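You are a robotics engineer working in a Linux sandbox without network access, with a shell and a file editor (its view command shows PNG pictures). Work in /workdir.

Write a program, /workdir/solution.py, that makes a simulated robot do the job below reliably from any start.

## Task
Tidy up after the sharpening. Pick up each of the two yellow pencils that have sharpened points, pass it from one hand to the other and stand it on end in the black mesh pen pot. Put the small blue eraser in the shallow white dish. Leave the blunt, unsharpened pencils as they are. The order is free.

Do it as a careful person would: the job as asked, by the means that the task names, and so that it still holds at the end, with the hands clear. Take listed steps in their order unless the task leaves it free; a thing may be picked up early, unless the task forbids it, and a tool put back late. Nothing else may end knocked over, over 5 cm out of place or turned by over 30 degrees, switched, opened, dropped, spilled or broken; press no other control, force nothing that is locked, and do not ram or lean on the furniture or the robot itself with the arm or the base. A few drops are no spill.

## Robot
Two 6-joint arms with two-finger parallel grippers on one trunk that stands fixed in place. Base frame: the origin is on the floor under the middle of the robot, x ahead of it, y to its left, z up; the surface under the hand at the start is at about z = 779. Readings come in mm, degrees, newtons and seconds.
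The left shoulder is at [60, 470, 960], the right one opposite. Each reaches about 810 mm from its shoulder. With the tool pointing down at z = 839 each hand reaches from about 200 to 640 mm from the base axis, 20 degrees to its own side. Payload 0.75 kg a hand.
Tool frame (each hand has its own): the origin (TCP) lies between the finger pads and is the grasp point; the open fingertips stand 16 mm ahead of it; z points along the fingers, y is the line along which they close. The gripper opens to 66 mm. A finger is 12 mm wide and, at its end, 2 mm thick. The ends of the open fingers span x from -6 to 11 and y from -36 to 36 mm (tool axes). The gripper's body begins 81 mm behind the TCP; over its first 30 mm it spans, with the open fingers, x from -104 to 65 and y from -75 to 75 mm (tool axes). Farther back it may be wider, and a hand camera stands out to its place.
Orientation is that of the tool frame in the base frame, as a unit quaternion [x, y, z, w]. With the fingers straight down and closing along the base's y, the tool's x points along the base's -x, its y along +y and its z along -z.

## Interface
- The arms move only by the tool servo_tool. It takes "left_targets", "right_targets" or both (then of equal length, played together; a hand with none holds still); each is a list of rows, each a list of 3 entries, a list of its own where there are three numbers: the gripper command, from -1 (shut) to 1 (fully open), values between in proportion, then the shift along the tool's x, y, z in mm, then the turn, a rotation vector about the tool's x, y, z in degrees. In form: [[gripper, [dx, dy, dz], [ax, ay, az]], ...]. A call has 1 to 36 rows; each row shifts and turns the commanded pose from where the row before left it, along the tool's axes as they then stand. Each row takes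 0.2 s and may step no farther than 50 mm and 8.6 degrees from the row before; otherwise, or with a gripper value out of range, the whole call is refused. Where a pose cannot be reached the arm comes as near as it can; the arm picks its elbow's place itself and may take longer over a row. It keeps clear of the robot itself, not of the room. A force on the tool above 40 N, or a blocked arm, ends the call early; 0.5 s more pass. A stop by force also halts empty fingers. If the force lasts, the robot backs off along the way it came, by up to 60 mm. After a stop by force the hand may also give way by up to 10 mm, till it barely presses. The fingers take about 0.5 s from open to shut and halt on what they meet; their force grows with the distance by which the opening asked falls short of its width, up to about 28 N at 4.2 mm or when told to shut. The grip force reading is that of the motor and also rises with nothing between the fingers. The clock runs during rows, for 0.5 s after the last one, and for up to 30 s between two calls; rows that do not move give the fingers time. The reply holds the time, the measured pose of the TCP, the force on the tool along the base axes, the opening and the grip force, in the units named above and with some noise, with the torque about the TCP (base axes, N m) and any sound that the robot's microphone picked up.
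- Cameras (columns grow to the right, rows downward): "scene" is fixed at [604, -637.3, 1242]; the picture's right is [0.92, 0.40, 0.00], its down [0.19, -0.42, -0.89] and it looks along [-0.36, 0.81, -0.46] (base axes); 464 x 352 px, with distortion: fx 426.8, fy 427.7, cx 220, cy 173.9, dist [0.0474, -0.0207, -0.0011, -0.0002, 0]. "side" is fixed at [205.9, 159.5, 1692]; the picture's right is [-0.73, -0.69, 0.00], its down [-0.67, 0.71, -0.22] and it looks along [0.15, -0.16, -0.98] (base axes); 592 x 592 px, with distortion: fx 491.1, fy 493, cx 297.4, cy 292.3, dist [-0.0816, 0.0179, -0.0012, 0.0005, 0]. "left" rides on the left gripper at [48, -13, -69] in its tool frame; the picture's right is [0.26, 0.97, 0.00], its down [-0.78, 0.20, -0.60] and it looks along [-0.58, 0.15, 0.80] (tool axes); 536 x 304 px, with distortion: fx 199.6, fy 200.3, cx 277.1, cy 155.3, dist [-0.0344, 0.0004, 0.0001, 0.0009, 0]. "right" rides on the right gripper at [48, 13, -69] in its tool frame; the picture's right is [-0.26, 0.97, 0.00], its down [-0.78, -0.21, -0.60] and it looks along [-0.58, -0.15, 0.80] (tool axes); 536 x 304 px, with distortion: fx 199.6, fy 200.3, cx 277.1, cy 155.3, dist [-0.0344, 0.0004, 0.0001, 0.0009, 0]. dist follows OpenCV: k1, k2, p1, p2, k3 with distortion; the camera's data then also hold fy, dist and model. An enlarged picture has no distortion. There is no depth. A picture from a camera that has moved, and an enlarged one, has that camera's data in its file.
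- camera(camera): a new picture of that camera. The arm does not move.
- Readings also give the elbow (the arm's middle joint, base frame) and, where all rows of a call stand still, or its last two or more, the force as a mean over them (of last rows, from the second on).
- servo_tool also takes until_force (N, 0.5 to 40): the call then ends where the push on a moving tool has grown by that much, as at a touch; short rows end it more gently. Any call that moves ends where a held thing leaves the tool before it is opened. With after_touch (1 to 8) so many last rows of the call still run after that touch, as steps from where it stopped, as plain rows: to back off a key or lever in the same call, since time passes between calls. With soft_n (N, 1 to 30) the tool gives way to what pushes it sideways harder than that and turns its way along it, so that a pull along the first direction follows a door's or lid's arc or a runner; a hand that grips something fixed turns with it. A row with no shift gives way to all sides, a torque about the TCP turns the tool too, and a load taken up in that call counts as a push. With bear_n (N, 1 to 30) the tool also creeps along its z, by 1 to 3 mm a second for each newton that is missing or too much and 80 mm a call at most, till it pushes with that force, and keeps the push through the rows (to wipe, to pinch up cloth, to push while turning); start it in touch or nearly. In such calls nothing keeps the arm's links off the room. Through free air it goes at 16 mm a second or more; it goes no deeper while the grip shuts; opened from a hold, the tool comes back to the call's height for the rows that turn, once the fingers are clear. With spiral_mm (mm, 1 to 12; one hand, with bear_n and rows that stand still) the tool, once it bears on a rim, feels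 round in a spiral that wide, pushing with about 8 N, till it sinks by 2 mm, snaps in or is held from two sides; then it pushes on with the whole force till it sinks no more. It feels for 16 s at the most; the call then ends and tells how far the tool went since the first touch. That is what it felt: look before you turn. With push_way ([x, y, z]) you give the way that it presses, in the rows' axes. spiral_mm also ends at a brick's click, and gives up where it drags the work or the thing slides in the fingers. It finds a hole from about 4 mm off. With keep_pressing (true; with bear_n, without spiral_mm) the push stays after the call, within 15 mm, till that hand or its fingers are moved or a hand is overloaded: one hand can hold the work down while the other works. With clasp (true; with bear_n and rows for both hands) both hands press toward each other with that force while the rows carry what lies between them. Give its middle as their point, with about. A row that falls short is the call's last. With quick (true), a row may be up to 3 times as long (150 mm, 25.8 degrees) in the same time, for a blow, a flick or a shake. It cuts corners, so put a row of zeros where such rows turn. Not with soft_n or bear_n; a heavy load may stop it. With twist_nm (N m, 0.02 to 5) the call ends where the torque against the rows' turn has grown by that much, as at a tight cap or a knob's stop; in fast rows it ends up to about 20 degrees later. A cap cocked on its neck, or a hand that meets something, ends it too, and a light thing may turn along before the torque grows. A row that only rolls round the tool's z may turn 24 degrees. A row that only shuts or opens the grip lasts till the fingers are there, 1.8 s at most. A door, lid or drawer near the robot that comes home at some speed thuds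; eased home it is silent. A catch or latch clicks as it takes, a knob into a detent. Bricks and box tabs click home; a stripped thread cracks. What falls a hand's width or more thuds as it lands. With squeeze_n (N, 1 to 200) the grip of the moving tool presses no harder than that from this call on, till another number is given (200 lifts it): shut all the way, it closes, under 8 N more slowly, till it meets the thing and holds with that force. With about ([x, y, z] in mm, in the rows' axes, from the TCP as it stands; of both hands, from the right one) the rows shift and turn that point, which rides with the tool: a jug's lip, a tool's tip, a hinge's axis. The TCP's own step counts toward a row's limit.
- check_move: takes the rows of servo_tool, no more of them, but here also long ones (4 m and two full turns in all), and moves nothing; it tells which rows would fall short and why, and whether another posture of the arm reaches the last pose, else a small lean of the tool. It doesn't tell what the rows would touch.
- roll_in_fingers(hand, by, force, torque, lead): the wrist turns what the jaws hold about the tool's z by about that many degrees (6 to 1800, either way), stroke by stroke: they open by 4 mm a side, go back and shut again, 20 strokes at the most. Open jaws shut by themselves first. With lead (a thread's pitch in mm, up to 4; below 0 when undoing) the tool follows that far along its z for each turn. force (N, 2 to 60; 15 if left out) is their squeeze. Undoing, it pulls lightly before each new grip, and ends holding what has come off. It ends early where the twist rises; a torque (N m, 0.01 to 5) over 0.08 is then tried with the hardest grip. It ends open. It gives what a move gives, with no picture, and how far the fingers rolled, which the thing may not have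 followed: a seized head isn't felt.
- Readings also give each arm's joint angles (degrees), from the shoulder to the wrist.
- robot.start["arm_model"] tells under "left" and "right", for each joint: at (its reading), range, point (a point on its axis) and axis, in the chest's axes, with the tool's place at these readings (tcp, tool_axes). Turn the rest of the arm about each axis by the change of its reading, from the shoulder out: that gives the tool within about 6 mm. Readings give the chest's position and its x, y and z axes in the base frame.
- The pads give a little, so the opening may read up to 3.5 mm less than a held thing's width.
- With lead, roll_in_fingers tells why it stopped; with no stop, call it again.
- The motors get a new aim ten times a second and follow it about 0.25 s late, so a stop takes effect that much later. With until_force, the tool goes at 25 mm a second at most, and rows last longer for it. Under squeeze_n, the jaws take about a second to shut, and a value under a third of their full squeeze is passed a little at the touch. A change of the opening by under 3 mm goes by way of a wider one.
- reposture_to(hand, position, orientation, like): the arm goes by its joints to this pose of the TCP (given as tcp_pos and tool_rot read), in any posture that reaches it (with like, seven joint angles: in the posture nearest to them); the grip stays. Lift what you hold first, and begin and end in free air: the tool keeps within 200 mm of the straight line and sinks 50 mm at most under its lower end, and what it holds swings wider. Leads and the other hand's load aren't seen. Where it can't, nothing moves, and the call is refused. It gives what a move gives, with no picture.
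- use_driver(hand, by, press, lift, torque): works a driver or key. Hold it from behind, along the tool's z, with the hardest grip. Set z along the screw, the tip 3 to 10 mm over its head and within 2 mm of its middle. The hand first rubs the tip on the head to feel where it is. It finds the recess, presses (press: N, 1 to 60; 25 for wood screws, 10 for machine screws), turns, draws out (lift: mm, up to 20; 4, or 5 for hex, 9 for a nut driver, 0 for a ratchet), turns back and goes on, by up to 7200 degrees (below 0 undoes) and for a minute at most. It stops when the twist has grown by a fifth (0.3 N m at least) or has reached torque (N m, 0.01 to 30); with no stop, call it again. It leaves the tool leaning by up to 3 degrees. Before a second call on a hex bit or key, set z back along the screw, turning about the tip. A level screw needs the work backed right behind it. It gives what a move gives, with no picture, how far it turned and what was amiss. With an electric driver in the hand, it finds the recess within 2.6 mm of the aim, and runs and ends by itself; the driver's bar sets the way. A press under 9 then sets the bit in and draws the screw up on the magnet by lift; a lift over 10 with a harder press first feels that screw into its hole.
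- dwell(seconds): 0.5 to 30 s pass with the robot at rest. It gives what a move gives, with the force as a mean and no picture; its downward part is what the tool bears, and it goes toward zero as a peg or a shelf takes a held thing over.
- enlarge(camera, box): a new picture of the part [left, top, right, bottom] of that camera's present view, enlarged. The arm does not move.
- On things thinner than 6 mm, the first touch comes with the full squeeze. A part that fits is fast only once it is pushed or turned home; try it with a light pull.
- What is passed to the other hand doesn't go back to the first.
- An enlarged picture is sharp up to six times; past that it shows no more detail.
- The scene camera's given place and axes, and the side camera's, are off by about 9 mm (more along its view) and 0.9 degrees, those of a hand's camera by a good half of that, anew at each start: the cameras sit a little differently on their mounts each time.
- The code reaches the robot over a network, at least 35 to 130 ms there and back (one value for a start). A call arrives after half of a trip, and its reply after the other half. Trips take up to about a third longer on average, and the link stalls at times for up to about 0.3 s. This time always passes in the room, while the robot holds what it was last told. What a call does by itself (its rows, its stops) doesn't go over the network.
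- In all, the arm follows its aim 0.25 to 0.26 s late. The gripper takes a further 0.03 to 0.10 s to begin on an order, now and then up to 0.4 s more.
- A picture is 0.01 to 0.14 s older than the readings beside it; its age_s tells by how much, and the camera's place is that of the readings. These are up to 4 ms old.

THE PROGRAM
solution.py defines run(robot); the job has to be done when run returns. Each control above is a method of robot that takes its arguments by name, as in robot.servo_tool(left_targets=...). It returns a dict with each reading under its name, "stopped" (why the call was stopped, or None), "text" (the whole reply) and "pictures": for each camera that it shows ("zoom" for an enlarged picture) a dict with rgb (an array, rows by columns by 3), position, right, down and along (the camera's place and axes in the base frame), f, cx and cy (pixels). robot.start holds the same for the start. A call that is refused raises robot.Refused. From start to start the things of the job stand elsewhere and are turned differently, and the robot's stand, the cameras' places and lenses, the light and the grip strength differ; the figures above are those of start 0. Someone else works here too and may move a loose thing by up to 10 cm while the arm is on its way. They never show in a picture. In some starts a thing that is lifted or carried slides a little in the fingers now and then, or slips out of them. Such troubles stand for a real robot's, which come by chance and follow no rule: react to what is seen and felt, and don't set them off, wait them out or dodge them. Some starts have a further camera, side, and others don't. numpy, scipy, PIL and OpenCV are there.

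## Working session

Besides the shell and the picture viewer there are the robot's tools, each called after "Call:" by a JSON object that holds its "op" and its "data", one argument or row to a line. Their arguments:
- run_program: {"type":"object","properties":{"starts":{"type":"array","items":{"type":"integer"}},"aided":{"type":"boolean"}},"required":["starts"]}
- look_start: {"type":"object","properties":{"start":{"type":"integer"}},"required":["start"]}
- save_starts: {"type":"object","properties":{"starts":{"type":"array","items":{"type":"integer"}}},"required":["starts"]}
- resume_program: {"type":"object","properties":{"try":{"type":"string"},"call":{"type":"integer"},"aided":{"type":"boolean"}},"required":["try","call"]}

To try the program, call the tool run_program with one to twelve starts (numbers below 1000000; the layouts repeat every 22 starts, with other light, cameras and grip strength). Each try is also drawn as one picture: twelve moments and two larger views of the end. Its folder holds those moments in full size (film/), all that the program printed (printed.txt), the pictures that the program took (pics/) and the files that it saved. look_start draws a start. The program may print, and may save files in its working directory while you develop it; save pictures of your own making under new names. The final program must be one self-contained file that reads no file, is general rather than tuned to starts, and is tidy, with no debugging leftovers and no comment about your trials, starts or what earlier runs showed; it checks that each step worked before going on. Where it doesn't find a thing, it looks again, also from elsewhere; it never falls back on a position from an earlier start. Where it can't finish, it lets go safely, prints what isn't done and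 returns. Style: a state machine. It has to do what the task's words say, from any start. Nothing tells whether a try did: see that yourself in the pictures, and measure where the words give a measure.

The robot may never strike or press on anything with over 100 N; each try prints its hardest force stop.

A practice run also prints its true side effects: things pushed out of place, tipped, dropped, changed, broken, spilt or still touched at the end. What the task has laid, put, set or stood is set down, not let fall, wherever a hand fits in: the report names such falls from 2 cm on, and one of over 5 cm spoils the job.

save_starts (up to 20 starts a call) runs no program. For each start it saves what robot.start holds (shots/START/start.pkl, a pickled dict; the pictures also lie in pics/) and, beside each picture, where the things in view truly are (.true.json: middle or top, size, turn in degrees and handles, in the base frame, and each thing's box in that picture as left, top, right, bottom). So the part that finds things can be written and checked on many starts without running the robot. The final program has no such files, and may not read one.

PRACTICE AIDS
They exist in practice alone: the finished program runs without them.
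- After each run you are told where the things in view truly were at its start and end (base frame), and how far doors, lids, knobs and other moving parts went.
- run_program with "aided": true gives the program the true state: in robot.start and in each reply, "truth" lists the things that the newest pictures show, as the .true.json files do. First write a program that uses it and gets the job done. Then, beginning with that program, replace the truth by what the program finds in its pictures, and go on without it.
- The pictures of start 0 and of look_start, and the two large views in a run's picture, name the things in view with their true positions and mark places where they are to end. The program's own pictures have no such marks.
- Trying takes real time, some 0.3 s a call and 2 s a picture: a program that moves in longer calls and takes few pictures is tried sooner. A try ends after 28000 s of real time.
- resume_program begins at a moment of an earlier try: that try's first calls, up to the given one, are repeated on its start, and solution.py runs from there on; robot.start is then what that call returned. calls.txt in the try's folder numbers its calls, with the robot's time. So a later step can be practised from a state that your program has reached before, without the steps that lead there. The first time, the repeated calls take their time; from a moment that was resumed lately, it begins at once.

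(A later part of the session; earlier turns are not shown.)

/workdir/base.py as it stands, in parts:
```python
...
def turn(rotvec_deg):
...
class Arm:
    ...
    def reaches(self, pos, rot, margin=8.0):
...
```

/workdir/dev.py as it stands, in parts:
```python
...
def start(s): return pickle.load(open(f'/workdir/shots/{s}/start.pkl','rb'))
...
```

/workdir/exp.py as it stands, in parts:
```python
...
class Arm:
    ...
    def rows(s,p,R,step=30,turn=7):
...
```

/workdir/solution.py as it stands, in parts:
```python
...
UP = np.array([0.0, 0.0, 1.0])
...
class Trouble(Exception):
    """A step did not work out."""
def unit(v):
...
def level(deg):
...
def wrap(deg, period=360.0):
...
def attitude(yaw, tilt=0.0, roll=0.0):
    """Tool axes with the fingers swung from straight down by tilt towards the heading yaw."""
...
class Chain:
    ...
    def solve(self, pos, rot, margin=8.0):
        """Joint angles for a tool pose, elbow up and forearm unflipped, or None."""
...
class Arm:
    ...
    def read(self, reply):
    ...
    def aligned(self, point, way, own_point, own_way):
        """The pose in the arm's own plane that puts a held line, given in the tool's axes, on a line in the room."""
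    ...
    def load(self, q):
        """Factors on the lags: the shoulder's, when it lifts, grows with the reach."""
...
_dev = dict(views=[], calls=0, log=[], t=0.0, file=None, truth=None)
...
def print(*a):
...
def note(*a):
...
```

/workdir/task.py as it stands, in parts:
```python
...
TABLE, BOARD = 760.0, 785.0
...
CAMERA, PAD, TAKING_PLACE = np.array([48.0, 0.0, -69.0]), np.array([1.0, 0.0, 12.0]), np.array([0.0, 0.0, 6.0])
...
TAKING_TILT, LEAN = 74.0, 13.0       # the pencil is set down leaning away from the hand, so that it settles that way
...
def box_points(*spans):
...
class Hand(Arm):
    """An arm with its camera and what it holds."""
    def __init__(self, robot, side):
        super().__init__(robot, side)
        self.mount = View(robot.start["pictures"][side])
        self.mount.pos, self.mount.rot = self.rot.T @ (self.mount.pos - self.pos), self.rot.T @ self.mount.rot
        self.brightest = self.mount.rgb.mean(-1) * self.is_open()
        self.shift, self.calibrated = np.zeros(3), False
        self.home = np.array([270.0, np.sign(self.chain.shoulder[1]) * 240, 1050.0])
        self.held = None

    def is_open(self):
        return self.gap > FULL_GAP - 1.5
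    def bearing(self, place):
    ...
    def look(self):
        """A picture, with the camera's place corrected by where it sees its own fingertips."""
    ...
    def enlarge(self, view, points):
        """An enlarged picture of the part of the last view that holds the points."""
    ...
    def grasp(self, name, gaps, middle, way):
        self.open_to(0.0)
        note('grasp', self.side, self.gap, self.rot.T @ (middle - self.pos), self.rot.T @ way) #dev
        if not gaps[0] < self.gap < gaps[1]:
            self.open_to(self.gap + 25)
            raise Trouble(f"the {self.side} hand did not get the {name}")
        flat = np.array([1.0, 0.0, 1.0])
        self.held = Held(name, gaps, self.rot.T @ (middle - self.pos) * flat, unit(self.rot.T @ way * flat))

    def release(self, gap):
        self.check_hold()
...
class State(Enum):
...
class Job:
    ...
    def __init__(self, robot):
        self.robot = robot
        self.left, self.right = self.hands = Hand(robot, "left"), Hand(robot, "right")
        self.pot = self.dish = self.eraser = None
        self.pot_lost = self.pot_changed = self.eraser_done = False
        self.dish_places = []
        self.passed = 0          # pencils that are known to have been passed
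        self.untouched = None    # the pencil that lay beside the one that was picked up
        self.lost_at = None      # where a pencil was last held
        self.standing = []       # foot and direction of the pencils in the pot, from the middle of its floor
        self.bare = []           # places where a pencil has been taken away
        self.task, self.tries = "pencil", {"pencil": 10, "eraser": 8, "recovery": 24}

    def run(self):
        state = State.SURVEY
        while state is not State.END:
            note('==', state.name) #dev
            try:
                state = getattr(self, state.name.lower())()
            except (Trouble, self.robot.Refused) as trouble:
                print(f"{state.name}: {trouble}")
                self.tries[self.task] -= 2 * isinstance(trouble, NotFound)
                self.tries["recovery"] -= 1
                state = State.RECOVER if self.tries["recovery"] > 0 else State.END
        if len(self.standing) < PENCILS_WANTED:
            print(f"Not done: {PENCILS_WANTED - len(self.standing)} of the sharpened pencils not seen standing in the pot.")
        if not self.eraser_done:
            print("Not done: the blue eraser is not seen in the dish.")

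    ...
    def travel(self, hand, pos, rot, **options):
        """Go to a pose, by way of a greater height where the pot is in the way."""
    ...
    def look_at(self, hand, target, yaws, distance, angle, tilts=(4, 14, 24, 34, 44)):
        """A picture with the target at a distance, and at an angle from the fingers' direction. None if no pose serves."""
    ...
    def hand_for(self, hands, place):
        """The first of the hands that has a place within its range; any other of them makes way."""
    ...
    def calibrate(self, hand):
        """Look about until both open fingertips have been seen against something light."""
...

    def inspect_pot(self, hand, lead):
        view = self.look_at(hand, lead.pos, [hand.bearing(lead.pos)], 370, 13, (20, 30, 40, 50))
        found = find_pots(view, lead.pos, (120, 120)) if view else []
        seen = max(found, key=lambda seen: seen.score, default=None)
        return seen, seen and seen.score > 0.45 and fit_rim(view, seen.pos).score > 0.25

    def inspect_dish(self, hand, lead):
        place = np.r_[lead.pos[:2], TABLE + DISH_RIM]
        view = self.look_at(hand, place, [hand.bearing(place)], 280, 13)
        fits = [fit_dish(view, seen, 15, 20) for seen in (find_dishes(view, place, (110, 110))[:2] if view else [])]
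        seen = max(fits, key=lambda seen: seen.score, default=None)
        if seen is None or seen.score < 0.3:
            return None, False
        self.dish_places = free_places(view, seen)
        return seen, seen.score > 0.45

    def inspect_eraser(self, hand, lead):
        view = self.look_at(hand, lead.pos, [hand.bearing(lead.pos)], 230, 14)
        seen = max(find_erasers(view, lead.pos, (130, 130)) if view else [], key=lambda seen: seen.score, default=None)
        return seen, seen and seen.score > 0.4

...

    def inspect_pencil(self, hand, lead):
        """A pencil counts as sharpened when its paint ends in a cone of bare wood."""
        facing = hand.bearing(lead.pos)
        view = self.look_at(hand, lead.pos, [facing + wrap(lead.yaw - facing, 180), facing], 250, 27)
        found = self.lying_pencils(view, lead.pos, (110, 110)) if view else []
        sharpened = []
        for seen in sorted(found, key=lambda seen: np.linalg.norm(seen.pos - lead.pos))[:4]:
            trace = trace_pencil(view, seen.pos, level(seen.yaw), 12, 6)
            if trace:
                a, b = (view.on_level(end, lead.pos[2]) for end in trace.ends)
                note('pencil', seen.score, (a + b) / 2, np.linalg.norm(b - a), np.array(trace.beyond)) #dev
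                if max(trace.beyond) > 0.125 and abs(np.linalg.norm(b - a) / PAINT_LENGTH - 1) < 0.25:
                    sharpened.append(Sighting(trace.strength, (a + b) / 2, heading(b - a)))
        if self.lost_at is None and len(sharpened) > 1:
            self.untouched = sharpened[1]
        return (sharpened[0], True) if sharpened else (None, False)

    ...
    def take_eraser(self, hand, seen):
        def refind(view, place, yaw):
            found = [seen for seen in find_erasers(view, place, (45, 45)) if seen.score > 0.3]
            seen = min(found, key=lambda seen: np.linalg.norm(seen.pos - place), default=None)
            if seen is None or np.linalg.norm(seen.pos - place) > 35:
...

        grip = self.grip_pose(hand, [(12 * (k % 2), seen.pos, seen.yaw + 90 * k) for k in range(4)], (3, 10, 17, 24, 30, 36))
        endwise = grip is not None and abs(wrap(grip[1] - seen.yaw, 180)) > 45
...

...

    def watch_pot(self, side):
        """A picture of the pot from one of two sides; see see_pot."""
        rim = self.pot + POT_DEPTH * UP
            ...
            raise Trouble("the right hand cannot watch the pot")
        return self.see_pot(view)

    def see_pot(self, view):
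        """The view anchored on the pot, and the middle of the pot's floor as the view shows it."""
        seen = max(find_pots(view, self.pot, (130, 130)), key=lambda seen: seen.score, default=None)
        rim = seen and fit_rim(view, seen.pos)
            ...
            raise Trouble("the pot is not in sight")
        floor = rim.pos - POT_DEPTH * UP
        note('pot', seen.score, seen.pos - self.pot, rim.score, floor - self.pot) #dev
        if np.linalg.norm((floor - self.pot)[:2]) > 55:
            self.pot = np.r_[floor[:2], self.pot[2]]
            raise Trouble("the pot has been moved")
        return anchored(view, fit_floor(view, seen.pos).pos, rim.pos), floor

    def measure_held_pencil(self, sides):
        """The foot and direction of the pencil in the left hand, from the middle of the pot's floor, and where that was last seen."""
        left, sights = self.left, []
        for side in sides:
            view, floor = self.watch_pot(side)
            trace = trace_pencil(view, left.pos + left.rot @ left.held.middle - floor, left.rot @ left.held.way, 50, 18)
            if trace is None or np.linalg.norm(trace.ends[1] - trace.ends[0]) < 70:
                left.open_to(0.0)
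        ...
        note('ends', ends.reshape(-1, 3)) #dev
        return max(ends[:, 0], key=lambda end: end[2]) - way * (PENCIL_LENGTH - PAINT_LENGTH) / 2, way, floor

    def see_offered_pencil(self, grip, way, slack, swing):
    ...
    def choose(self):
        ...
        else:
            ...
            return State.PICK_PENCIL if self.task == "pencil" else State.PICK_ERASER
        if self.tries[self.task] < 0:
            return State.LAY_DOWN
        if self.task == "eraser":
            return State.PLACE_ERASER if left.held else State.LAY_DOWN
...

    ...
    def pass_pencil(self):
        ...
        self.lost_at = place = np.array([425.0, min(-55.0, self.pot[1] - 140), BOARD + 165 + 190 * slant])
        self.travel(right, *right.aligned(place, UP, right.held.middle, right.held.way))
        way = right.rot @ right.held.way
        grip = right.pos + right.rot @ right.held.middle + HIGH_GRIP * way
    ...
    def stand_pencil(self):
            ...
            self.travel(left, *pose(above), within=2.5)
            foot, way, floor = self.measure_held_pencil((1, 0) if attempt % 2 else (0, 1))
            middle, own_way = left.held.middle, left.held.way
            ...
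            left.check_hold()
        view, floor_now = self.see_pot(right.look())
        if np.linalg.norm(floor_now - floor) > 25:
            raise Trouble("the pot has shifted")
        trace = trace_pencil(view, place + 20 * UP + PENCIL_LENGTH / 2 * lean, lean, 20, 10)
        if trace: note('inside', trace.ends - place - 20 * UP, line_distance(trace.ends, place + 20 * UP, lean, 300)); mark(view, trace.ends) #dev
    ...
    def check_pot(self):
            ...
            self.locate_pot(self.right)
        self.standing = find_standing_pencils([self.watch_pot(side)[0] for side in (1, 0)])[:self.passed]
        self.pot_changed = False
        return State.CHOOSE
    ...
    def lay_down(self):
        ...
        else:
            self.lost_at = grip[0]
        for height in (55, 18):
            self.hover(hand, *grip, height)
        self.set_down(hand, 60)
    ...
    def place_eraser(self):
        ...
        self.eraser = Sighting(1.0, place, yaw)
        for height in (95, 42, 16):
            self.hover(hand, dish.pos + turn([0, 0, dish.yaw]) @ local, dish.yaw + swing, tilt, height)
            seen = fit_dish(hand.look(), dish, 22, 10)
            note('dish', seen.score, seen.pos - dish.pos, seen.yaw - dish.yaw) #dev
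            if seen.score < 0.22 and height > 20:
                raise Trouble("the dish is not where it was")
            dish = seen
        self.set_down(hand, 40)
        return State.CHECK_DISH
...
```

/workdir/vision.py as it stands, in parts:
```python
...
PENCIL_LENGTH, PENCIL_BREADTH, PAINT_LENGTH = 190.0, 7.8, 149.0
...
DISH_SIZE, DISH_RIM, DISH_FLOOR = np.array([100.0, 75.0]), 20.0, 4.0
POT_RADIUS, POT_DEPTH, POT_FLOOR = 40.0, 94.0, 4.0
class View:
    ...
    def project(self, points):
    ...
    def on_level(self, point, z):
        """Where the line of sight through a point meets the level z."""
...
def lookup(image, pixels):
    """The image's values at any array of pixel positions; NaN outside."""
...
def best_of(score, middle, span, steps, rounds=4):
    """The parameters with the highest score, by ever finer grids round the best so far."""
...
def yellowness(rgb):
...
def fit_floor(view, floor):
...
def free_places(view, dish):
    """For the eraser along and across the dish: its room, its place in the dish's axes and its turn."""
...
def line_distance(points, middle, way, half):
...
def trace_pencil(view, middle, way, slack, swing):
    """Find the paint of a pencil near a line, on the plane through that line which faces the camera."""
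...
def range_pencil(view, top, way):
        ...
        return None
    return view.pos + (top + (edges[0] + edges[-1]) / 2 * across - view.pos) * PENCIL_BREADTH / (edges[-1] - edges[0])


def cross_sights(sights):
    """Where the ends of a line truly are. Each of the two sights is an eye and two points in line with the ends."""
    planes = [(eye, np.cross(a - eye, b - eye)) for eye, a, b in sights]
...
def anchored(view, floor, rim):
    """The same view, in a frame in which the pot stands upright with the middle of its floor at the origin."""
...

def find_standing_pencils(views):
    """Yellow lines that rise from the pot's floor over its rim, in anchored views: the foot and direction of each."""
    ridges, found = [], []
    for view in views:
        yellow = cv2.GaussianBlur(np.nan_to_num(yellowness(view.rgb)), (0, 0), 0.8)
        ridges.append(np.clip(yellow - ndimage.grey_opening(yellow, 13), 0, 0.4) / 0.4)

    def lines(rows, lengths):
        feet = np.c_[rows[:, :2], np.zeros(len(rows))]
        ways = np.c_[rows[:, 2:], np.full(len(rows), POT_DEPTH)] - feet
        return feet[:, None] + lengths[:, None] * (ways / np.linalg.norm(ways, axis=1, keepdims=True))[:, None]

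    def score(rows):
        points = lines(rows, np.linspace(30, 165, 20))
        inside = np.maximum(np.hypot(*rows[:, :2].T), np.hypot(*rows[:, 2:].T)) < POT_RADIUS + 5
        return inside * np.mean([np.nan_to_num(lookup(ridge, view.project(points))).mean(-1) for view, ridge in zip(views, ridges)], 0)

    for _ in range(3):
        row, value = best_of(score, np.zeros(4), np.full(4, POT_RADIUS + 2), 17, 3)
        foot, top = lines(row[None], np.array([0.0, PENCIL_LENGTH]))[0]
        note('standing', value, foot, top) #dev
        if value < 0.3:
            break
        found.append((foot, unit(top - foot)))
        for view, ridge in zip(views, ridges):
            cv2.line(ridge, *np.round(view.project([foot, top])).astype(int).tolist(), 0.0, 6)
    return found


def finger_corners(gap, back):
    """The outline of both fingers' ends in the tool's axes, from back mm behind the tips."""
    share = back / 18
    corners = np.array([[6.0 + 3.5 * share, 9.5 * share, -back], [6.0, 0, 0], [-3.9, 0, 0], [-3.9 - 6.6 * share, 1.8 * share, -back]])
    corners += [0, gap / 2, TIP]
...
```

View /workdir/v/a.png

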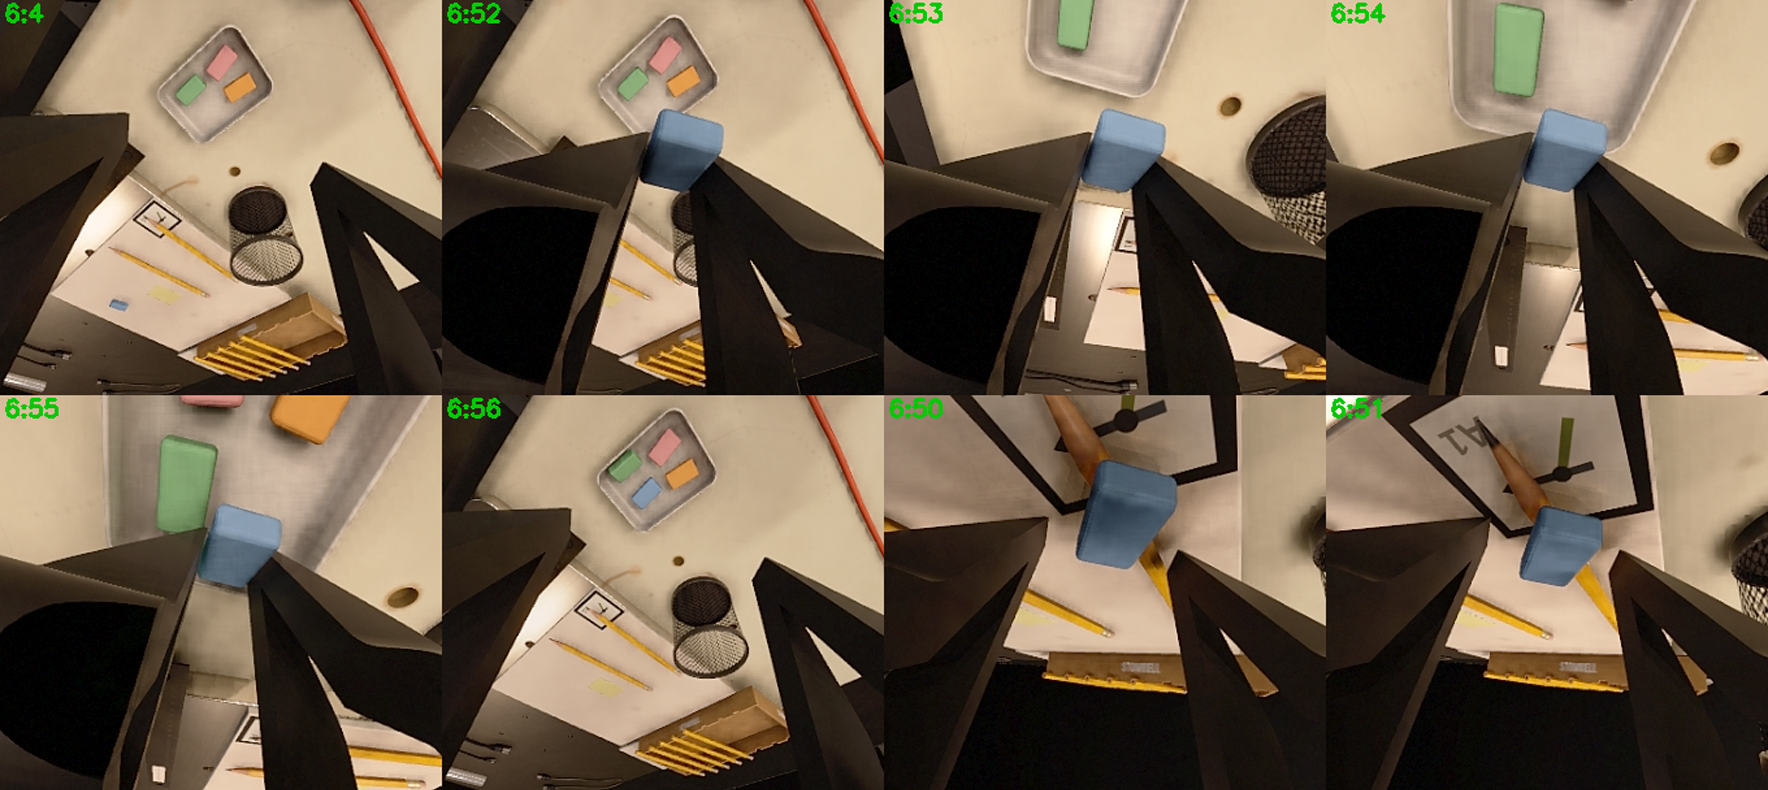

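```bash
cd /workdir && cp task.py old/task_010.py && cp vision.py old/vision_010.py && python - <<'E'
s=open('task.py').read()
def rep(a,b,n=1):
    global s
    assert s.count(a)==n,(a,s.count(a))
    s=s.replace(a,b)

# tries with one hold
rep('''        self.held = None

    def is_open''','''        self.held, self.hold_tries = None, 0

    def is_open''')
rep('''unit(self.rot.T @ way * flat))
''','''unit(self.rot.T @ way * flat))
        self.hold_tries = 3
''')
rep('''        if self.tries[self.task] < 0:
            return State.LAY_DOWN
''','''        holder = left if left.held else right
        holder.hold_tries -= 1
        if self.tries[self.task] < 0 or holder.hold_tries < 0:
            return State.LAY_DOWN
''')
rep('''                self.tries["recovery"] -= 1
                state = State.RECOVER if self.tries["recovery"] > 0 else State.END
''','''                self.tries["recovery"] -= 1
                if self.tries["recovery"] < 6:
                    self.tries.update(pencil=0, eraser=0)
                state = State.RECOVER if self.tries["recovery"] > 0 else State.END
''')
rep('''{"pencil": 10, "eraser": 8, "recovery": 24}''','''{"pencil": 12, "eraser": 9, "recovery": 30}''')

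# other viewpoints
rep('''            for _ in range(3):
                hand = self.hand_for(hands, lead.pos)
                aim, (lead, sure) = lead.pos, inspect(hand, lead)
                note('inspect', name, hand.side, aim, lead, sure) #dev
                if lead is None:
                    break
                if np.linalg.norm((lead.pos - aim)[:2]) < 28:
                    if not sure:
                        break
                    if hand.calibrated:
                        return hand, lead
                    self.calibrate(hand)
''','''            swings = [0, 25, -25]
            for _ in range(5):
                hand = self.hand_for(hands, lead.pos)
                aim, (lead, sure) = lead.pos, inspect(hand, lead, hand.bearing(lead.pos) + swings[0])
                note('inspect', name, hand.side, aim, lead, sure) #dev
                if lead is None or not sure and len(swings) == 1:
                    break
                if not sure:
                    swings.pop(0)
                elif np.linalg.norm((lead.pos - aim)[:2]) < 28:
                    if hand.calibrated:
                        return hand, lead
                    self.calibrate(hand)
''')
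rep('''    def inspect_pot(self, hand, lead):
        view = self.look_at(hand, lead.pos, [hand.bearing(lead.pos)], 370, 13, (20, 30, 40, 50))''','''    def inspect_pot(self, hand, lead, yaw):
        view = self.look_at(hand, lead.pos, [yaw], 370, 13, (20, 30, 40, 50))''')
rep('''    def inspect_dish(self, hand, lead):
        place = np.r_[lead.pos[:2], TABLE + DISH_RIM]
        view = self.look_at(hand, place, [hand.bearing(place)], 280, 13)''','''    def inspect_dish(self, hand, lead, yaw):
        place = np.r_[lead.pos[:2], TABLE + DISH_RIM]
        view = self.look_at(hand, place, [yaw], *((300, 10) if hand.held else (280, 13)))''')
rep('''        self.dish_places = free_places(view, seen)
        return''','''        if hand.held and self.dish:
            seen = seen._replace(yaw=self.dish.yaw + wrap(seen.yaw - self.dish.yaw, 180))
        elif seen.score > 0.45:
            self.dish_places = free_places(view, seen)
        return''')
rep('''    def inspect_eraser(self, hand, lead):
        view = self.look_at(hand, lead.pos, [hand.bearing(lead.pos)], 230, 14)''','''    def inspect_eraser(self, hand, lead, yaw):
        view = self.look_at(hand, lead.pos, [yaw], 230, 14)''')
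rep('''    def inspect_pencil(self, hand, lead):
        """A pencil counts as sharpened when its paint ends in a cone of bare wood."""
        facing = hand.bearing(lead.pos)
        view = self.look_at(hand, lead.pos, [facing + wrap(lead.yaw - facing, 180), facing], 250, 27)''','''    def inspect_pencil(self, hand, lead, yaw):
        """A pencil counts as sharpened when its paint ends in a cone of bare wood."""
        view = self.look_at(hand, lead.pos, [yaw + wrap(lead.yaw - yaw, 180), yaw], 250, 27)''')
rep('''for k in range(4)], (3, 10, 17, 24, 30, 36))''','''for k in range(4)], (3, 10, 17, 24, 30, 36, 42, 48))''')

# pot
rep('''    def watch_pot(self, side):
        """A picture of the pot from one of two sides; see see_pot."""''','''    def watch_pot(self, side):
        """A picture of the pot from one of two sides."""''')
rep('''        return self.see_pot(view)

    def see_pot(self, view):
        """The view anchored on the pot, and the middle of the pot's floor as the view shows it."""
''','''        return view

    def see_pot(self, view):
        """The middles of the pot's floor and rim, as a view shows them."""
''')
rep('''        floor = rim.pos - POT_DEPTH * UP
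        note('pot', seen.score, seen.pos - self.pot, rim.score, floor - self.pot) #dev
        if np.linalg.norm((floor - self.pot)[:2]) > 55:
            self.pot = np.r_[floor[:2], self.pot[2]]
            raise Trouble("the pot has been moved")
        return anchored(view, fit_floor(view, seen.pos).pos, rim.pos), floor
''','''        note('pot', seen.score, seen.pos - self.pot, rim.score, rim.pos - POT_DEPTH * UP - self.pot) #dev
        if np.linalg.norm((rim.pos - self.pot)[:2]) > 60:
            self.pot = np.r_[rim.pos[:2], self.pot[2]]
        return fit_floor(view, seen.pos).pos, rim.pos
''')
rep('''from the middle of the pot's floor, and where that was last seen."""''','''from the middle of the pot's floor, and how the pot was last seen."""''')
rep('''            view, floor = self.watch_pot(side)
            trace = trace_pencil(view, left.pos + left.rot @ left.held.middle - floor, left.rot @ left.held.way, 50, 18)
''','''            view = self.watch_pot(side)
            floor, rim = self.see_pot(view)
            view = anchored(view, floor, rim)
            trace = trace_pencil(view, left.pos + left.rot @ left.held.middle - rim + POT_DEPTH * UP, left.rot @ left.held.way, 50, 18)
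''')
rep('''(PENCIL_LENGTH - PAINT_LENGTH) / 2, way, floor
''','''(PENCIL_LENGTH - PAINT_LENGTH) / 2, way, (floor, rim)
''')
rep('''            foot, way, floor = self.measure_held_pencil''','''            foot, way, (floor, rim) = self.measure_held_pencil''')
rep('''        view, floor_now = self.see_pot(right.look())
        if np.linalg.norm(floor_now - floor) > 25:
            raise Trouble("the pot has shifted")
''','''        view = right.look()
        shifted = fit_floor(view, view.on_level(floor, self.pot[2]))
        note('floor again', shifted.score, view.on_level(shifted.pos, floor[2]) - floor) #dev
        if shifted.score < 0.25 or np.linalg.norm(view.on_level(shifted.pos, floor[2]) - floor) > 10:
            raise Trouble("the pot has shifted")
        view = anchored(view, floor, rim)
''')
rep('''        self.standing = find_standing_pencils([self.watch_pot(side)[0] for side in (1, 0)])[:self.passed]
''','''        views = []
        for side in (1, 0):
            view = self.watch_pot(side)
            floor, rim = self.see_pot(view)
            views.append(anchored(self.right.enlarge(view, rim + box_points((-65, 65), (-65, 65), (0, 70))), floor, rim))
            _dev['views'][-1]['anchor'] = (floor, rim, self.passed) #dev
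        self.standing = find_standing_pencils(views)[:self.passed]
''')

# bare places, dish
rep('''            self.lost_at = grip[0]
''','''            self.lost_at = grip[0]
            self.bare = [place for place in self.bare if line_distance(place, grip[0], level(grip[1]), PENCIL_LENGTH) > 35]
''')
rep('''        for height in (95, 42, 16):
''','''        for height in (95, 42, 20, 20):
''')
rep('''            if seen.score < 0.22 and height > 20:
                raise Trouble("the dish is not where it was")
            dish = seen
''','''            if seen.score < 0.2 and height > 20:
                raise Trouble("the dish is not where it was")
            if height == 20 and (seen.score < 0.15 or np.linalg.norm((seen.pos - dish.pos)[:2]) < 2.5):
                break
            dish = seen
''')
open('task.py','w').write(s)

s=open('vision.py').read()
old=s[s.index('def find_standing_pencils'):s.index('def finger_corners')]
new='''def find_standing_pencils(views):
    """Yellow lines that rise from the pot's floor over its rim, in anchored views: the foot and direction of each."""
    scales = [view.focal[0] / np.linalg.norm(view.pos - 120 * UP) for view in views]
    paints, found = [], []
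    for view, scale in zip(views, scales):
        yellow = cv2.GaussianBlur(np.nan_to_num(yellowness(view.rgb)), (0, 0), 1.2 * scale)
        paints.append(np.clip((yellow - ndimage.grey_opening(yellow, int(26 * scale))) / 0.3, 0, 1) * np.clip(5 * yellow - 1.5, 0, 1))
    fresh = [paint.copy() for paint in paints]

    def lines(rows, lengths):
        feet = np.c_[rows[:, :2], np.zeros(len(rows))]
        ways = np.c_[rows[:, 2:], np.full(len(rows), POT_DEPTH)] - feet
        return feet[:, None] + lengths[:, None] * (ways / np.linalg.norm(ways, axis=1, keepdims=True))[:, None]

    def score(rows):
        pixels = [view.project(lines(rows, np.linspace(70, 165, 16))) for view in views]
        covered, new = ([np.nan_to_num(lookup(*pair)).mean(-1) for pair in zip(images, pixels)] for images in (paints, fresh))
        inside = np.maximum(np.hypot(*rows[:, :2].T), np.hypot(*rows[:, 2:].T)) < POT_RADIUS + 5
        return inside * np.min(covered, 0) * np.mean(new, 0)

    for _ in range(3):
        row, value = best_of(score, np.zeros(4), np.full(4, POT_RADIUS + 2), 17, 3)
        foot, top = lines(row[None], np.array([0.0, PENCIL_LENGTH]))[0]
        note('standing', value, foot, top) #dev
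        if value < 0.2:
            break
        found.append((foot, unit(top - foot)))
        for view, image, scale in zip(views, fresh, scales):
            cv2.line(image, *np.round(view.project([foot, top])).astype(int).tolist(), 0.0, int(11 * scale))
    return found


'''
open('vision.py','w').write(s.replace(old,new))
E
python build.py
cat > t15.py <<'E'
import pickle,numpy as np
from solution import *
class R: pass
r=R(); r.start=pickle.load(open('shots/0/start.pkl','rb'))
L,Rt=Hand(r,'left'),Hand(r,'right')
for poty in (-20,20,60,100,184):
  for tilt in (5,8,15,22,29,36,40):
    rot=attitude(0,tilt); way=rot.T@level(0); mid=PAD+45*way
    slant=max(way[2],0); place=np.array([425.0, min(-55.0, poty - 140), BOARD + 165 + 190 * slant])
    p,q=Rt.aligned(place,UP,mid,way)
    grip=place+62*UP; own=attitude(0,TAKING_TILT).T@UP
    p2,q2=L.aligned(grip,UP,TAKING_PLACE,own)
    pos = grip + L.facing(grip, TAKING_TILT) @ [25.0, 0.0, -85.0]
    f=lambda h,p,q: None if h.chain.solve(p,q) is None else h.chain.solve(p,q).round().astype(int).tolist()
    print(poty,tilt,place.round(),f(Rt,p,q),f(L,p2,q2),f(L,pos,L.facing(pos,TAKING_TILT)))
print(Rt.chain.limits.tolist())
E
python t15.py
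```

```text
1398 lines
-20 5 [ 425. -160.  967.] [40, 29, 138, 0, -81, 0] [60, 40, 63, 0, 3, 0] [60, 24, 91, 0, -9, 0]
-20 8 [ 425. -160.  976.] [40, 29, 137, 0, -84, 0] [60, 39, 62, 0, 5, 0] [60, 23, 90, 0, -8, 0]
-20 15 [ 425. -160.  999.] [40, 30, 136, 0, -91, 0] [60, 38, 59, 0, 8, 0] [60, 21, 88, 0, -4, 0]
-20 22 [ 425. -160. 1021.] [40, 31, 134, 0, -97, 0] [60, 38, 56, 0, 12, 0] [60, 20, 86, 0, 0, 0]
-20 29 [ 425. -160. 1042.] None [60, 38, 53, 0, 16, 0] [60, 19, 83, 0, 3, 0]
-20 36 [ 425. -160. 1062.] None [60, 38, 48, 0, 20, 0] [60, 18, 81, 0, 7, 0]
-20 40 [ 425. -160. 1072.] None [60, 38, 46, 0, 22, 0] [60, 18, 79, 0, 9, 0]
20 5 [ 425. -120.  967.] [44, 30, 132, 0, -77, 0] [58, 33, 76, 0, -3, 0] [58, 18, 101, 0, -13, 0]
20 8 [ 425. -120.  976.] [44, 30, 132, 0, -80, 0] [58, 32, 75, 0, -1, 0] [58, 17, 100, 0, -11, 0]
20 15 [ 425. -120.  999.] [44, 31, 130, 0, -87, 0] [58, 31, 73, 0, 3, 0] [58, 15, 98, 0, -7, 0]
20 22 [ 425. -120. 1021.] [44, 32, 129, 0, -93, 0] [58, 30, 70, 0, 6, 0] [58, 14, 95, 0, -3, 0]
20 29 [ 425. -120. 1042.] [44, 34, 126, 0, -99, 0] [58, 29, 67, 0, 10, 0] [58, 13, 93, 0, 0, 0]
20 36 [ 425. -120. 1062.] None [58, 29, 64, 0, 13, 0] [58, 12, 90, 0, 4, 0]
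20 40 [ 425. -120. 1072.] None [58, 29, 62, 0, 15, 0] [58, 11, 89, 0, 6, 0]
60 5 [425. -80. 967.] [47, 32, 126, 0, -73, 0] [56, 26, 87, 0, -7, 0] [56, 13, 109, 0, -16, 0]
60 8 [425. -80. 976.] [47, 33, 125, 0, -76, 0] [56, 26, 86, 0, -6, 0] [56, 12, 108, 0, -14, 0]
60 15 [425. -80. 999.] [47, 33, 124, 0, -83, 0] [56, 24, 84, 0, -2, 0] [56, 10, 106, 0, -10, 0]
60 22 [ 425.  -80. 1021.] [47, 35, 122, 0, -89, 0] [56, 23, 81, 0, 2, 0] [56, 8, 104, 0, -6, 0]
60 29 [ 425.  -80. 1042.] [47, 36, 120, 0, -95, 0] [56, 22, 79, 0, 5, 0] [56, 7, 101, 0, -2, 0]
60 36 [ 425.  -80. 1062.] [47, 37, 116, 0, -100, 0] [56, 21, 76, 0, 9, 0] [56, 6, 99, 0, 2, 0]
60 40 [ 425.  -80. 1072.] None [56, 21, 74, 0, 11, 0] [56, 5, 97, 0, 4, 0]
100 5 [425. -55. 967.] [49, 34, 122, 0, -70, 0] [55, 23, 93, 0, -9, 0] [55, 9, 114, 0, -17, 0]
100 8 [425. -55. 976.] [49, 34, 121, 0, -73, 0] [55, 22, 92, 0, -8, 0] [55, 8, 113, 0, -15, 0]
100 15 [425. -55. 999.] [49, 35, 120, 0, -80, 0] [55, 20, 90, 0, -4, 0] [55, 6, 111, 0, -11, 0]
100 22 [ 425.  -55. 1021.] [49, 36, 118, 0, -86, 0] [55, 19, 87, 0, 0, 0] [55, 4, 109, 0, -7, 0]
100 29 [ 425.  -55. 1042.] [49, 37, 115, 0, -92, 0] [55, 18, 85, 0, 3, 0] [55, 3, 106, 0, -3, 0]
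100 36 [ 425.  -55. 1062.] [49, 39, 112, 0, -97, 0] [55, 17, 82, 0, 7, 0] [55, 2, 104, 0, 1, 0]
100 40 [ 425.  -55. 1072.] [49, 40, 110, 0, -100, 0] [55, 17, 81, 0, 9, 0] [55, 1, 102, 0, 3, 0]
184 5 [425. -55. 967.] [49, 34, 122, 0, -70, 0] [55, 23, 93, 0, -9, 0] [55, 9, 114, 0, -17, 0]
184 8 [425. -55. 976.] [49, 34, 121, 0, -73, 0] [55, 22, 92, 0, -8, 0] [55, 8, 113, 0, -15, 0]
184 15 [425. -55. 999.] [49, 35, 120, 0, -80, 0] [55, 20, 90, 0, -4, 0] [55, 6, 111, 0, -11, 0]
184 22 [ 425.  -55. 1021.] [49, 36, 118, 0, -86, 0] [55, 19, 87, 0, 0, 0] [55, 4, 109, 0, -7, 0]
184 29 [ 425.  -55. 1042.] [49, 37, 115, 0, -92, 0] [55, 18, 85, 0, 3, 0] [55, 3, 106, 0, -3, 0]
184 36 [ 425.  -55. 1062.] [49, 39, 112, 0, -97, 0] [55, 17, 82, 0, 7, 0] [55, 2, 104, 0, 1, 0]
184 40 [ 425.  -55. 1072.] [49, 40, 110, 0, -100, 0] [55, 17, 81, 0, 9, 0] [55, 1, 102, 0, 3, 0]
[[-175.0, 175.0], [-104.0, 70.0], [2.0, 178.0], [-175.0, 175.0], [-105.0, 126.0], [-175.0, 175.0]]
```

```bash
cd /workdir && python - <<'E'
s=open('task.py').read()
a='''        self.travel(right, *right.aligned(place, UP, right.held.middle, right.held.way))
'''
b='''        poses = [right.aligned(place, turn(lean * level(right.bearing(place) + 90)) @ UP, right.held.middle, right.held.way)
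                 for lean in range(0, 24, 4)]
        self.travel(right, *next((pose for pose in poses if right.reaches(*pose)), poses[0]))
'''
assert a in s
open('task.py','w').write(s.replace(a,b))
E
python build.py
```

```text
1400 lines
```

Call:
{"op": "run_program", "data": {
  "starts": [6,2,13,17,4,3]
}}

```text
start 6: the program ran to its end; ended at 382 s after 257 calls; force stops 0; side effects: none; picture: runs/011_start6/film.png
truly, at the start (base frame, mm): sharpened pencil middle [460.0, -80.0, 789.0], turned 180.0 degrees; pen pot top [478.0, 22.0, 764.0], turned -23.0 degrees; sharpened pencil middle [459.0, -155.0, 789.0], turned -174.0 degrees; small block eraser middle [461.0, -283.0, 789.0], turned 15.0 degrees; eraser dish middle [320.0, 92.0, 770.0], turned -95.0 degrees; small block eraser middle [336.0, 111.0, 768.0], turned -101.0 degrees; small block eraser middle [307.0, 113.0, 768.0], turned -83.0 degrees; small block eraser middle [304.0, 73.0, 768.0], turned -92.0 degrees; electric pencil sharpener middle [323.0, 291.0, 840.0], turned -96.0 degrees; pen pot middle [478.0, 22.0, 809.0], turned -23.0 degrees; small barrel plug middle [314.0, 237.0, 781.0], turned -6.0 degrees; sticky note middle [500.0, -202.0, 785.0], turned -84.0 degrees; square work board middle [511.0, -201.0, 782.0], turned -89.0 degrees; steel ruler middle [303.0, -171.0, 780.0], turned -90.0 degrees; extension cord middle [384.0, 281.0, 710.0]; sharpener lead middle [398.0, 372.0, 771.0]
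truly, at the end (base frame, mm): sharpened pencil middle [494.0, 10.0, 841.0], turned 132.0 degrees; pen pot top [478.0, 22.0, 764.0], turned -23.0 degrees; sharpened pencil middle [488.0, 4.0, 841.0], turned 132.0 degrees; small block eraser middle [331.0, 63.0, 768.0], turned -97.0 degrees; eraser dish middle [321.0, 90.0, 770.0], turned -95.0 degrees; shavings bin middle [310.0, 303.0, 859.0], turned -96.0 degrees; electric pencil sharpener middle [323.0, 291.0, 840.0], turned -96.0 degrees; small barrel plug middle [314.0, 237.0, 781.0], turned -6.0 degrees; steel ruler middle [303.0, -171.0, 780.0], turned -90.0 degrees; small block eraser middle [308.0, 111.0, 768.0], turned -83.0 degrees; small block eraser middle [337.0, 109.0, 768.0], turned -101.0 degrees; sharpener lead middle [398.0, 372.0, 771.0]; small block eraser middle [305.0, 71.0, 768.0], turned -92.0 degrees; extension cord middle [384.0, 281.0, 710.0]; sticky note middle [501.0, -202.0, 785.0], turned -84.0 degrees; square work board middle [512.0, -201.0, 782.0], turned -89.0 degrees

start 2: the program ran to its end; ended at 739 s after 453 calls; force stops 2, the hardest at 40 N; side effects: small eraser on the floor; small eraser was dropped, not set down; picture: runs/011_start2/film.png
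truly, at the start (base frame, mm): sharpened pencil middle [510.0, -30.0, 789.0], turned 180.0 degrees; pen pot top [496.0, 141.0, 764.0], turned 162.0 degrees; sharpened pencil middle [509.0, -105.0, 789.0], turned -174.0 degrees; small block eraser middle [526.0, -203.0, 789.0], turned 133.0 degrees; eraser dish middle [341.0, 180.0, 770.0], turned 13.0 degrees; electric pencil sharpener middle [373.0, 341.0, 840.0], turned -96.0 degrees; small block eraser middle [364.0, 170.0, 768.0], turned 16.0 degrees; small barrel plug middle [364.0, 287.0, 781.0], turned -6.0 degrees; small block eraser middle [318.0, 190.0, 768.0], turned 7.0 degrees; small block eraser middle [325.0, 161.0, 768.0], turned 25.0 degrees; pen pot middle [496.0, 141.0, 809.0], turned 162.0 degrees; extension cord middle [434.0, 331.0, 710.0]; steel ruler middle [353.0, -121.0, 780.0], turned -90.0 degrees; sharpener lead middle [448.0, 422.0, 771.0]; sticky note middle [550.0, -152.0, 785.0], turned -84.0 degrees; square work board middle [561.0, -151.0, 782.0], turned -89.0 degrees
truly, at the end (base frame, mm): sharpened pencil middle [504.0, 118.0, 842.0], turned 116.0 degrees; pen pot top [501.0, 137.0, 764.0], turned 155.0 degrees; sharpened pencil middle [498.0, 114.0, 843.0], turned 116.0 degrees; eraser dish middle [342.0, 169.0, 770.0], turned 10.0 degrees; electric pencil sharpener middle [373.0, 341.0, 840.0], turned -96.0 degrees; small barrel plug middle [364.0, 287.0, 781.0], turned -6.0 degrees; small block eraser middle [352.0, 184.0, 768.0], turned 13.0 degrees; small block eraser middle [345.0, 164.0, 768.0], turned 8.0 degrees; steel ruler middle [353.0, -121.0, 780.0], turned -90.0 degrees; small block eraser middle [375.0, 163.0, 768.0], turned 10.0 degrees; pen pot middle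 [501.0, 137.0, 809.0], turned 155.0 degrees; sharpener lead middle [448.0, 422.0, 771.0]; extension cord middle [434.0, 331.0, 710.0]; sticky note middle [550.0, -152.0, 785.0], turned -84.0 degrees; square work board middle [562.0, -151.0, 782.0], turned -89.0 degrees; thick black cable middle [333.0, -531.0, 753.0]
truly, parts that move: clamp lever turns from -3 (shut) to 75 (open) degrees: -0.5 at the start, -0.5 to -0.5 on the way, -0.5 at the end; outlet switch turns from -9 (shut) to 9 (open) degrees: 9 at the start, 9 to 9 on the way, 9 at the end
PASS_PENCIL: the pencil's width is not clear
PLACE_ERASER: the left arm was stopped: stopped in row 8 (left hand): the force on the tool passed its limit at 40 N (the readings are from after the stop); the commanded pose is now the measured one
PLACE_ERASER: the left arm was stopped: stopped in row 5 (left hand): the force on the tool passed its limit at 40 N (the readings are from after the stop); the commanded pose is now the measured one
PLACE_ERASER: no dish was found
PLACE_ERASER: the left arm was stopped: stopped in row 6 (left hand): the held thing left the tool; the commanded pose is now the measured one
RECOVER: the eraser is not in the left hand
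PICK_ERASER: no blue eraser was found
Not done: the blue eraser is not seen in the dish.

start 13: the program ran to its end; ended at 393 s after 258 calls; force stops 0; side effects: none; picture: runs/011_start13/film.png
truly, at the start (base frame, mm): sharpened pencil middle [510.0, -30.0, 789.0], turned -180.0 degrees; pen pot top [602.0, 173.0, 764.0], turned 25.0 degrees; sharpened pencil middle [509.0, -105.0, 789.0], turned -174.0 degrees; small block eraser middle [568.0, -191.0, 789.0], turned 180.0 degrees; eraser dish middle [363.0, 142.0, 770.0], turned 45.0 degrees; steel ruler middle [353.0, -121.0, 780.0], turned -90.0 degrees; small block eraser middle [359.0, 118.0, 768.0], turned 57.0 degrees; small block eraser middle [339.0, 138.0, 768.0], turned 39.0 degrees; small block eraser middle [387.0, 146.0, 768.0], turned 48.0 degrees; small barrel plug middle [364.0, 287.0, 781.0], turned -6.0 degrees; electric pencil sharpener middle [373.0, 341.0, 840.0], turned -96.0 degrees; shavings bin middle [360.0, 353.0, 859.0], turned -96.0 degrees; sticky note middle [550.0, -152.0, 785.0], turned -84.0 degrees; square work board middle [562.0, -151.0, 782.0], turned -89.0 degrees; pen pot middle [602.0, 173.0, 809.0], turned 25.0 degrees; extension cord middle [434.0, 331.0, 710.0]
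truly, at the end (base frame, mm): sharpened pencil middle [621.0, 167.0, 841.0], turned 152.0 degrees; pen pot top [602.0, 172.0, 764.0], turned 25.0 degrees; sharpened pencil middle [617.0, 159.0, 842.0], turned 152.0 degrees; small block eraser middle [361.0, 152.0, 773.0], turned -134.0 degrees; eraser dish middle [364.0, 138.0, 770.0], turned 45.0 degrees; electric pencil sharpener middle [373.0, 341.0, 840.0], turned -96.0 degrees; small barrel plug middle [364.0, 287.0, 781.0], turned -6.0 degrees; steel ruler middle [353.0, -121.0, 780.0], turned -90.0 degrees; small block eraser middle [340.0, 129.0, 768.0], turned 37.0 degrees; small block eraser middle [361.0, 113.0, 768.0], turned 57.0 degrees; small block eraser middle [394.0, 137.0, 768.0], turned 44.0 degrees; sharpener lead middle [448.0, 422.0, 771.0]; extension cord middle [434.0, 331.0, 710.0]; sticky note middle [551.0, -152.0, 785.0], turned -84.0 degrees; square work board middle [562.0, -151.0, 782.0], turned -89.0 degrees; thick black cable middle [334.0, -531.0, 753.0]
truly, parts that move: clamp lever turns from -3 (shut) to 75 (open) degrees: -0.5 at the start, -0.5 to -0.5 on the way, -0.5 at the end

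start 17: the program ran to its end; ended at 376 s after 240 calls; force stops 0; side effects: none; picture: runs/011_start17/film.png
truly, at the start (base frame, mm): sharpened pencil middle [510.0, -30.0, 789.0], turned 180.0 degrees; pen pot top [587.0, 180.0, 764.0], turned -177.0 degrees; sharpened pencil middle [509.0, -105.0, 789.0], turned -174.0 degrees; small block eraser middle [541.0, -196.0, 789.0], turned -20.0 degrees; eraser dish middle [449.0, 161.0, 770.0], turned -19.0 degrees; steel ruler middle [353.0, -121.0, 780.0], turned -90.0 degrees; shavings bin middle [360.0, 353.0, 859.0], turned -96.0 degrees; electric pencil sharpener middle [373.0, 341.0, 840.0], turned -96.0 degrees; small barrel plug middle [364.0, 287.0, 781.0], turned -6.0 degrees; small block eraser middle [425.0, 154.0, 768.0], turned -7.0 degrees; small block eraser middle [435.0, 181.0, 768.0], turned -25.0 degrees; sticky note middle [550.0, -152.0, 785.0], turned -84.0 degrees; small block eraser middle [463.0, 141.0, 768.0], turned -16.0 degrees; square work board middle [562.0, -151.0, 782.0], turned -89.0 degrees; pen pot middle [587.0, 180.0, 809.0], turned -177.0 degrees; extension cord middle [434.0, 331.0, 710.0]
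truly, at the end (base frame, mm): sharpened pencil middle [604.0, 172.0, 841.0], turned 154.0 degrees; pen pot top [587.0, 180.0, 764.0], turned -177.0 degrees; sharpened pencil middle [600.0, 164.0, 844.0], turned 162.0 degrees; small block eraser middle [490.0, 160.0, 768.0], turned 161.0 degrees; eraser dish middle [457.0, 158.0, 770.0], turned -19.0 degrees; shavings bin middle [360.0, 353.0, 859.0], turned -96.0 degrees; electric pencil sharpener middle [373.0, 341.0, 840.0], turned -96.0 degrees; small barrel plug middle [364.0, 287.0, 781.0], turned -6.0 degrees; steel ruler middle [353.0, -121.0, 780.0], turned -90.0 degrees; small block eraser middle [443.0, 179.0, 768.0], turned -25.0 degrees; small block eraser middle [434.0, 151.0, 768.0], turned -6.0 degrees; small block eraser middle [470.0, 135.0, 768.0], turned -17.0 degrees; sharpener lead middle [448.0, 422.0, 771.0]; extension cord middle [434.0, 331.0, 710.0]; sticky note middle [551.0, -151.0, 785.0], turned -84.0 degrees; pen pot middle [587.0, 180.0, 809.0], turned -177.0 degrees
truly, parts that move: clamp lever turns from -3 (shut) to 75 (open) degrees: -0.5 at the start, -0.5 to -0.5 on the way, -0.5 at the end
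PICK_ERASER: the eraser is not where it was

start 4: the program ran to its end; ended at 477 s after 332 calls; force stops 0; side effects: none; picture: runs/011_start4/film.png
truly, at the start (base frame, mm): sharpened pencil middle [510.0, -80.0, 789.0], turned 180.0 degrees; pen pot top [563.0, 63.0, 764.0], turned 100.0 degrees; sharpened pencil middle [509.0, -155.0, 789.0], turned -174.0 degrees; small block eraser middle [557.0, -274.0, 789.0], turned 30.0 degrees; eraser dish middle [442.0, 21.0, 770.0], turned 164.0 degrees; small block eraser middle [427.0, 41.0, 768.0], turned 167.0 degrees; small block eraser middle [465.0, 29.0, 768.0], turned 176.0 degrees; small block eraser middle [457.0, 1.0, 768.0], turned 158.0 degrees; small barrel plug middle [364.0, 237.0, 781.0], turned -6.0 degrees; electric pencil sharpener middle [373.0, 291.0, 840.0], turned -96.0 degrees; shavings bin middle [360.0, 303.0, 859.0], turned -96.0 degrees; pen pot middle [563.0, 63.0, 809.0], turned 100.0 degrees; steel ruler middle [353.0, -171.0, 780.0], turned -90.0 degrees; sticky note middle [550.0, -202.0, 785.0], turned -84.0 degrees; square work board middle [562.0, -201.0, 782.0], turned -89.0 degrees; extension cord middle [434.0, 281.0, 710.0]
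truly, at the end (base frame, mm): sharpened pencil middle [576.0, 47.0, 841.0], turned 137.0 degrees; pen pot top [563.0, 63.0, 764.0], turned 100.0 degrees; sharpened pencil middle [581.0, 54.0, 842.0], turned 138.0 degrees; small block eraser middle [421.0, 10.0, 768.0], turned -16.0 degrees; eraser dish middle [443.0, 19.0, 770.0], turned 164.0 degrees; electric pencil sharpener middle [373.0, 291.0, 840.0], turned -96.0 degrees; small barrel plug middle [364.0, 237.0, 781.0], turned -6.0 degrees; steel ruler middle [353.0, -171.0, 780.0], turned -90.0 degrees; sharpener lead middle [448.0, 372.0, 771.0]; extension cord middle [434.0, 281.0, 710.0]; small block eraser middle [428.0, 39.0, 768.0], turned 167.0 degrees; sticky note middle [552.0, -202.0, 785.0], turned -84.0 degrees; square work board middle [564.0, -201.0, 782.0], turned -89.0 degrees; small block eraser middle [467.0, 28.0, 768.0], turned 176.0 degrees; small block eraser middle [458.0, 0.0, 768.0], turned 158.0 degrees; pen pot middle [563.0, 63.0, 809.0], turned 100.0 degrees
PICK_ERASER: the eraser is not where it was

start 3: the program ran to its end; ended at 329 s after 224 calls; force stops 0; side effects: none; picture: runs/011_start3/film.png
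truly, at the start (base frame, mm): sharpened pencil middle [460.0, -80.0, 789.0], turned 180.0 degrees; pen pot top [486.0, 143.0, 764.0], turned 89.0 degrees; sharpened pencil middle [459.0, -155.0, 789.0], turned -174.0 degrees; small block eraser middle [457.0, -328.0, 789.0], turned -70.0 degrees; eraser dish middle [338.0, 108.0, 770.0], turned -85.0 degrees; sticky note middle [500.0, -202.0, 785.0], turned -84.0 degrees; steel ruler middle [303.0, -171.0, 780.0], turned -90.0 degrees; square work board middle [511.0, -201.0, 782.0], turned -89.0 degrees; sharpener rotor middle [323.0, 291.0, 874.0], turned to -0.0 degrees (shut 0.0, open 360.0); small block eraser middle [325.0, 87.0, 768.0], turned -82.0 degrees; small block eraser middle [322.0, 127.0, 768.0], turned -73.0 degrees; small block eraser middle [351.0, 129.0, 768.0], turned -91.0 degrees; electric pencil sharpener middle [323.0, 291.0, 840.0], turned -96.0 degrees; shavings bin middle [310.0, 303.0, 859.0], turned -96.0 degrees; small barrel plug middle [314.0, 237.0, 781.0], turned -6.0 degrees; pen pot middle [486.0, 143.0, 809.0], turned 89.0 degrees
truly, at the end (base frame, mm): sharpened pencil middle [501.0, 131.0, 842.0], turned 141.0 degrees; pen pot top [486.0, 143.0, 764.0], turned 89.0 degrees; sharpened pencil middle [507.0, 138.0, 843.0], turned 138.0 degrees; small block eraser middle [353.0, 88.0, 768.0], turned 96.0 degrees; eraser dish middle [339.0, 106.0, 770.0], turned -85.0 degrees; sharpener rotor middle [323.0, 291.0, 874.0], turned to -0.0 degrees (shut 0.0, open 360.0); shavings bin middle [310.0, 303.0, 859.0], turned -96.0 degrees; electric pencil sharpener middle [323.0, 291.0, 840.0], turned -96.0 degrees; small barrel plug middle [314.0, 237.0, 781.0], turned -6.0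 degrees; steel ruler middle [303.0, -171.0, 780.0], turned -90.0 degrees; small block eraser middle [323.0, 124.0, 768.0], turned -73.0 degrees; small block eraser middle [352.0, 127.0, 768.0], turned -91.0 degrees; small block eraser middle [327.0, 84.0, 768.0], turned -82.0 degrees; sharpener lead middle [398.0, 372.0, 771.0]; pen pot middle [486.0, 143.0, 809.0], turned 89.0 degrees; sticky note middle [501.0, -203.0, 785.0], turned -84.0 degrees
truly, parts that move: sharpener rotor turns from 0 (shut) to 360 (open) degrees: -0 at the start, -0 to -0 on the way, -0 at the end
```

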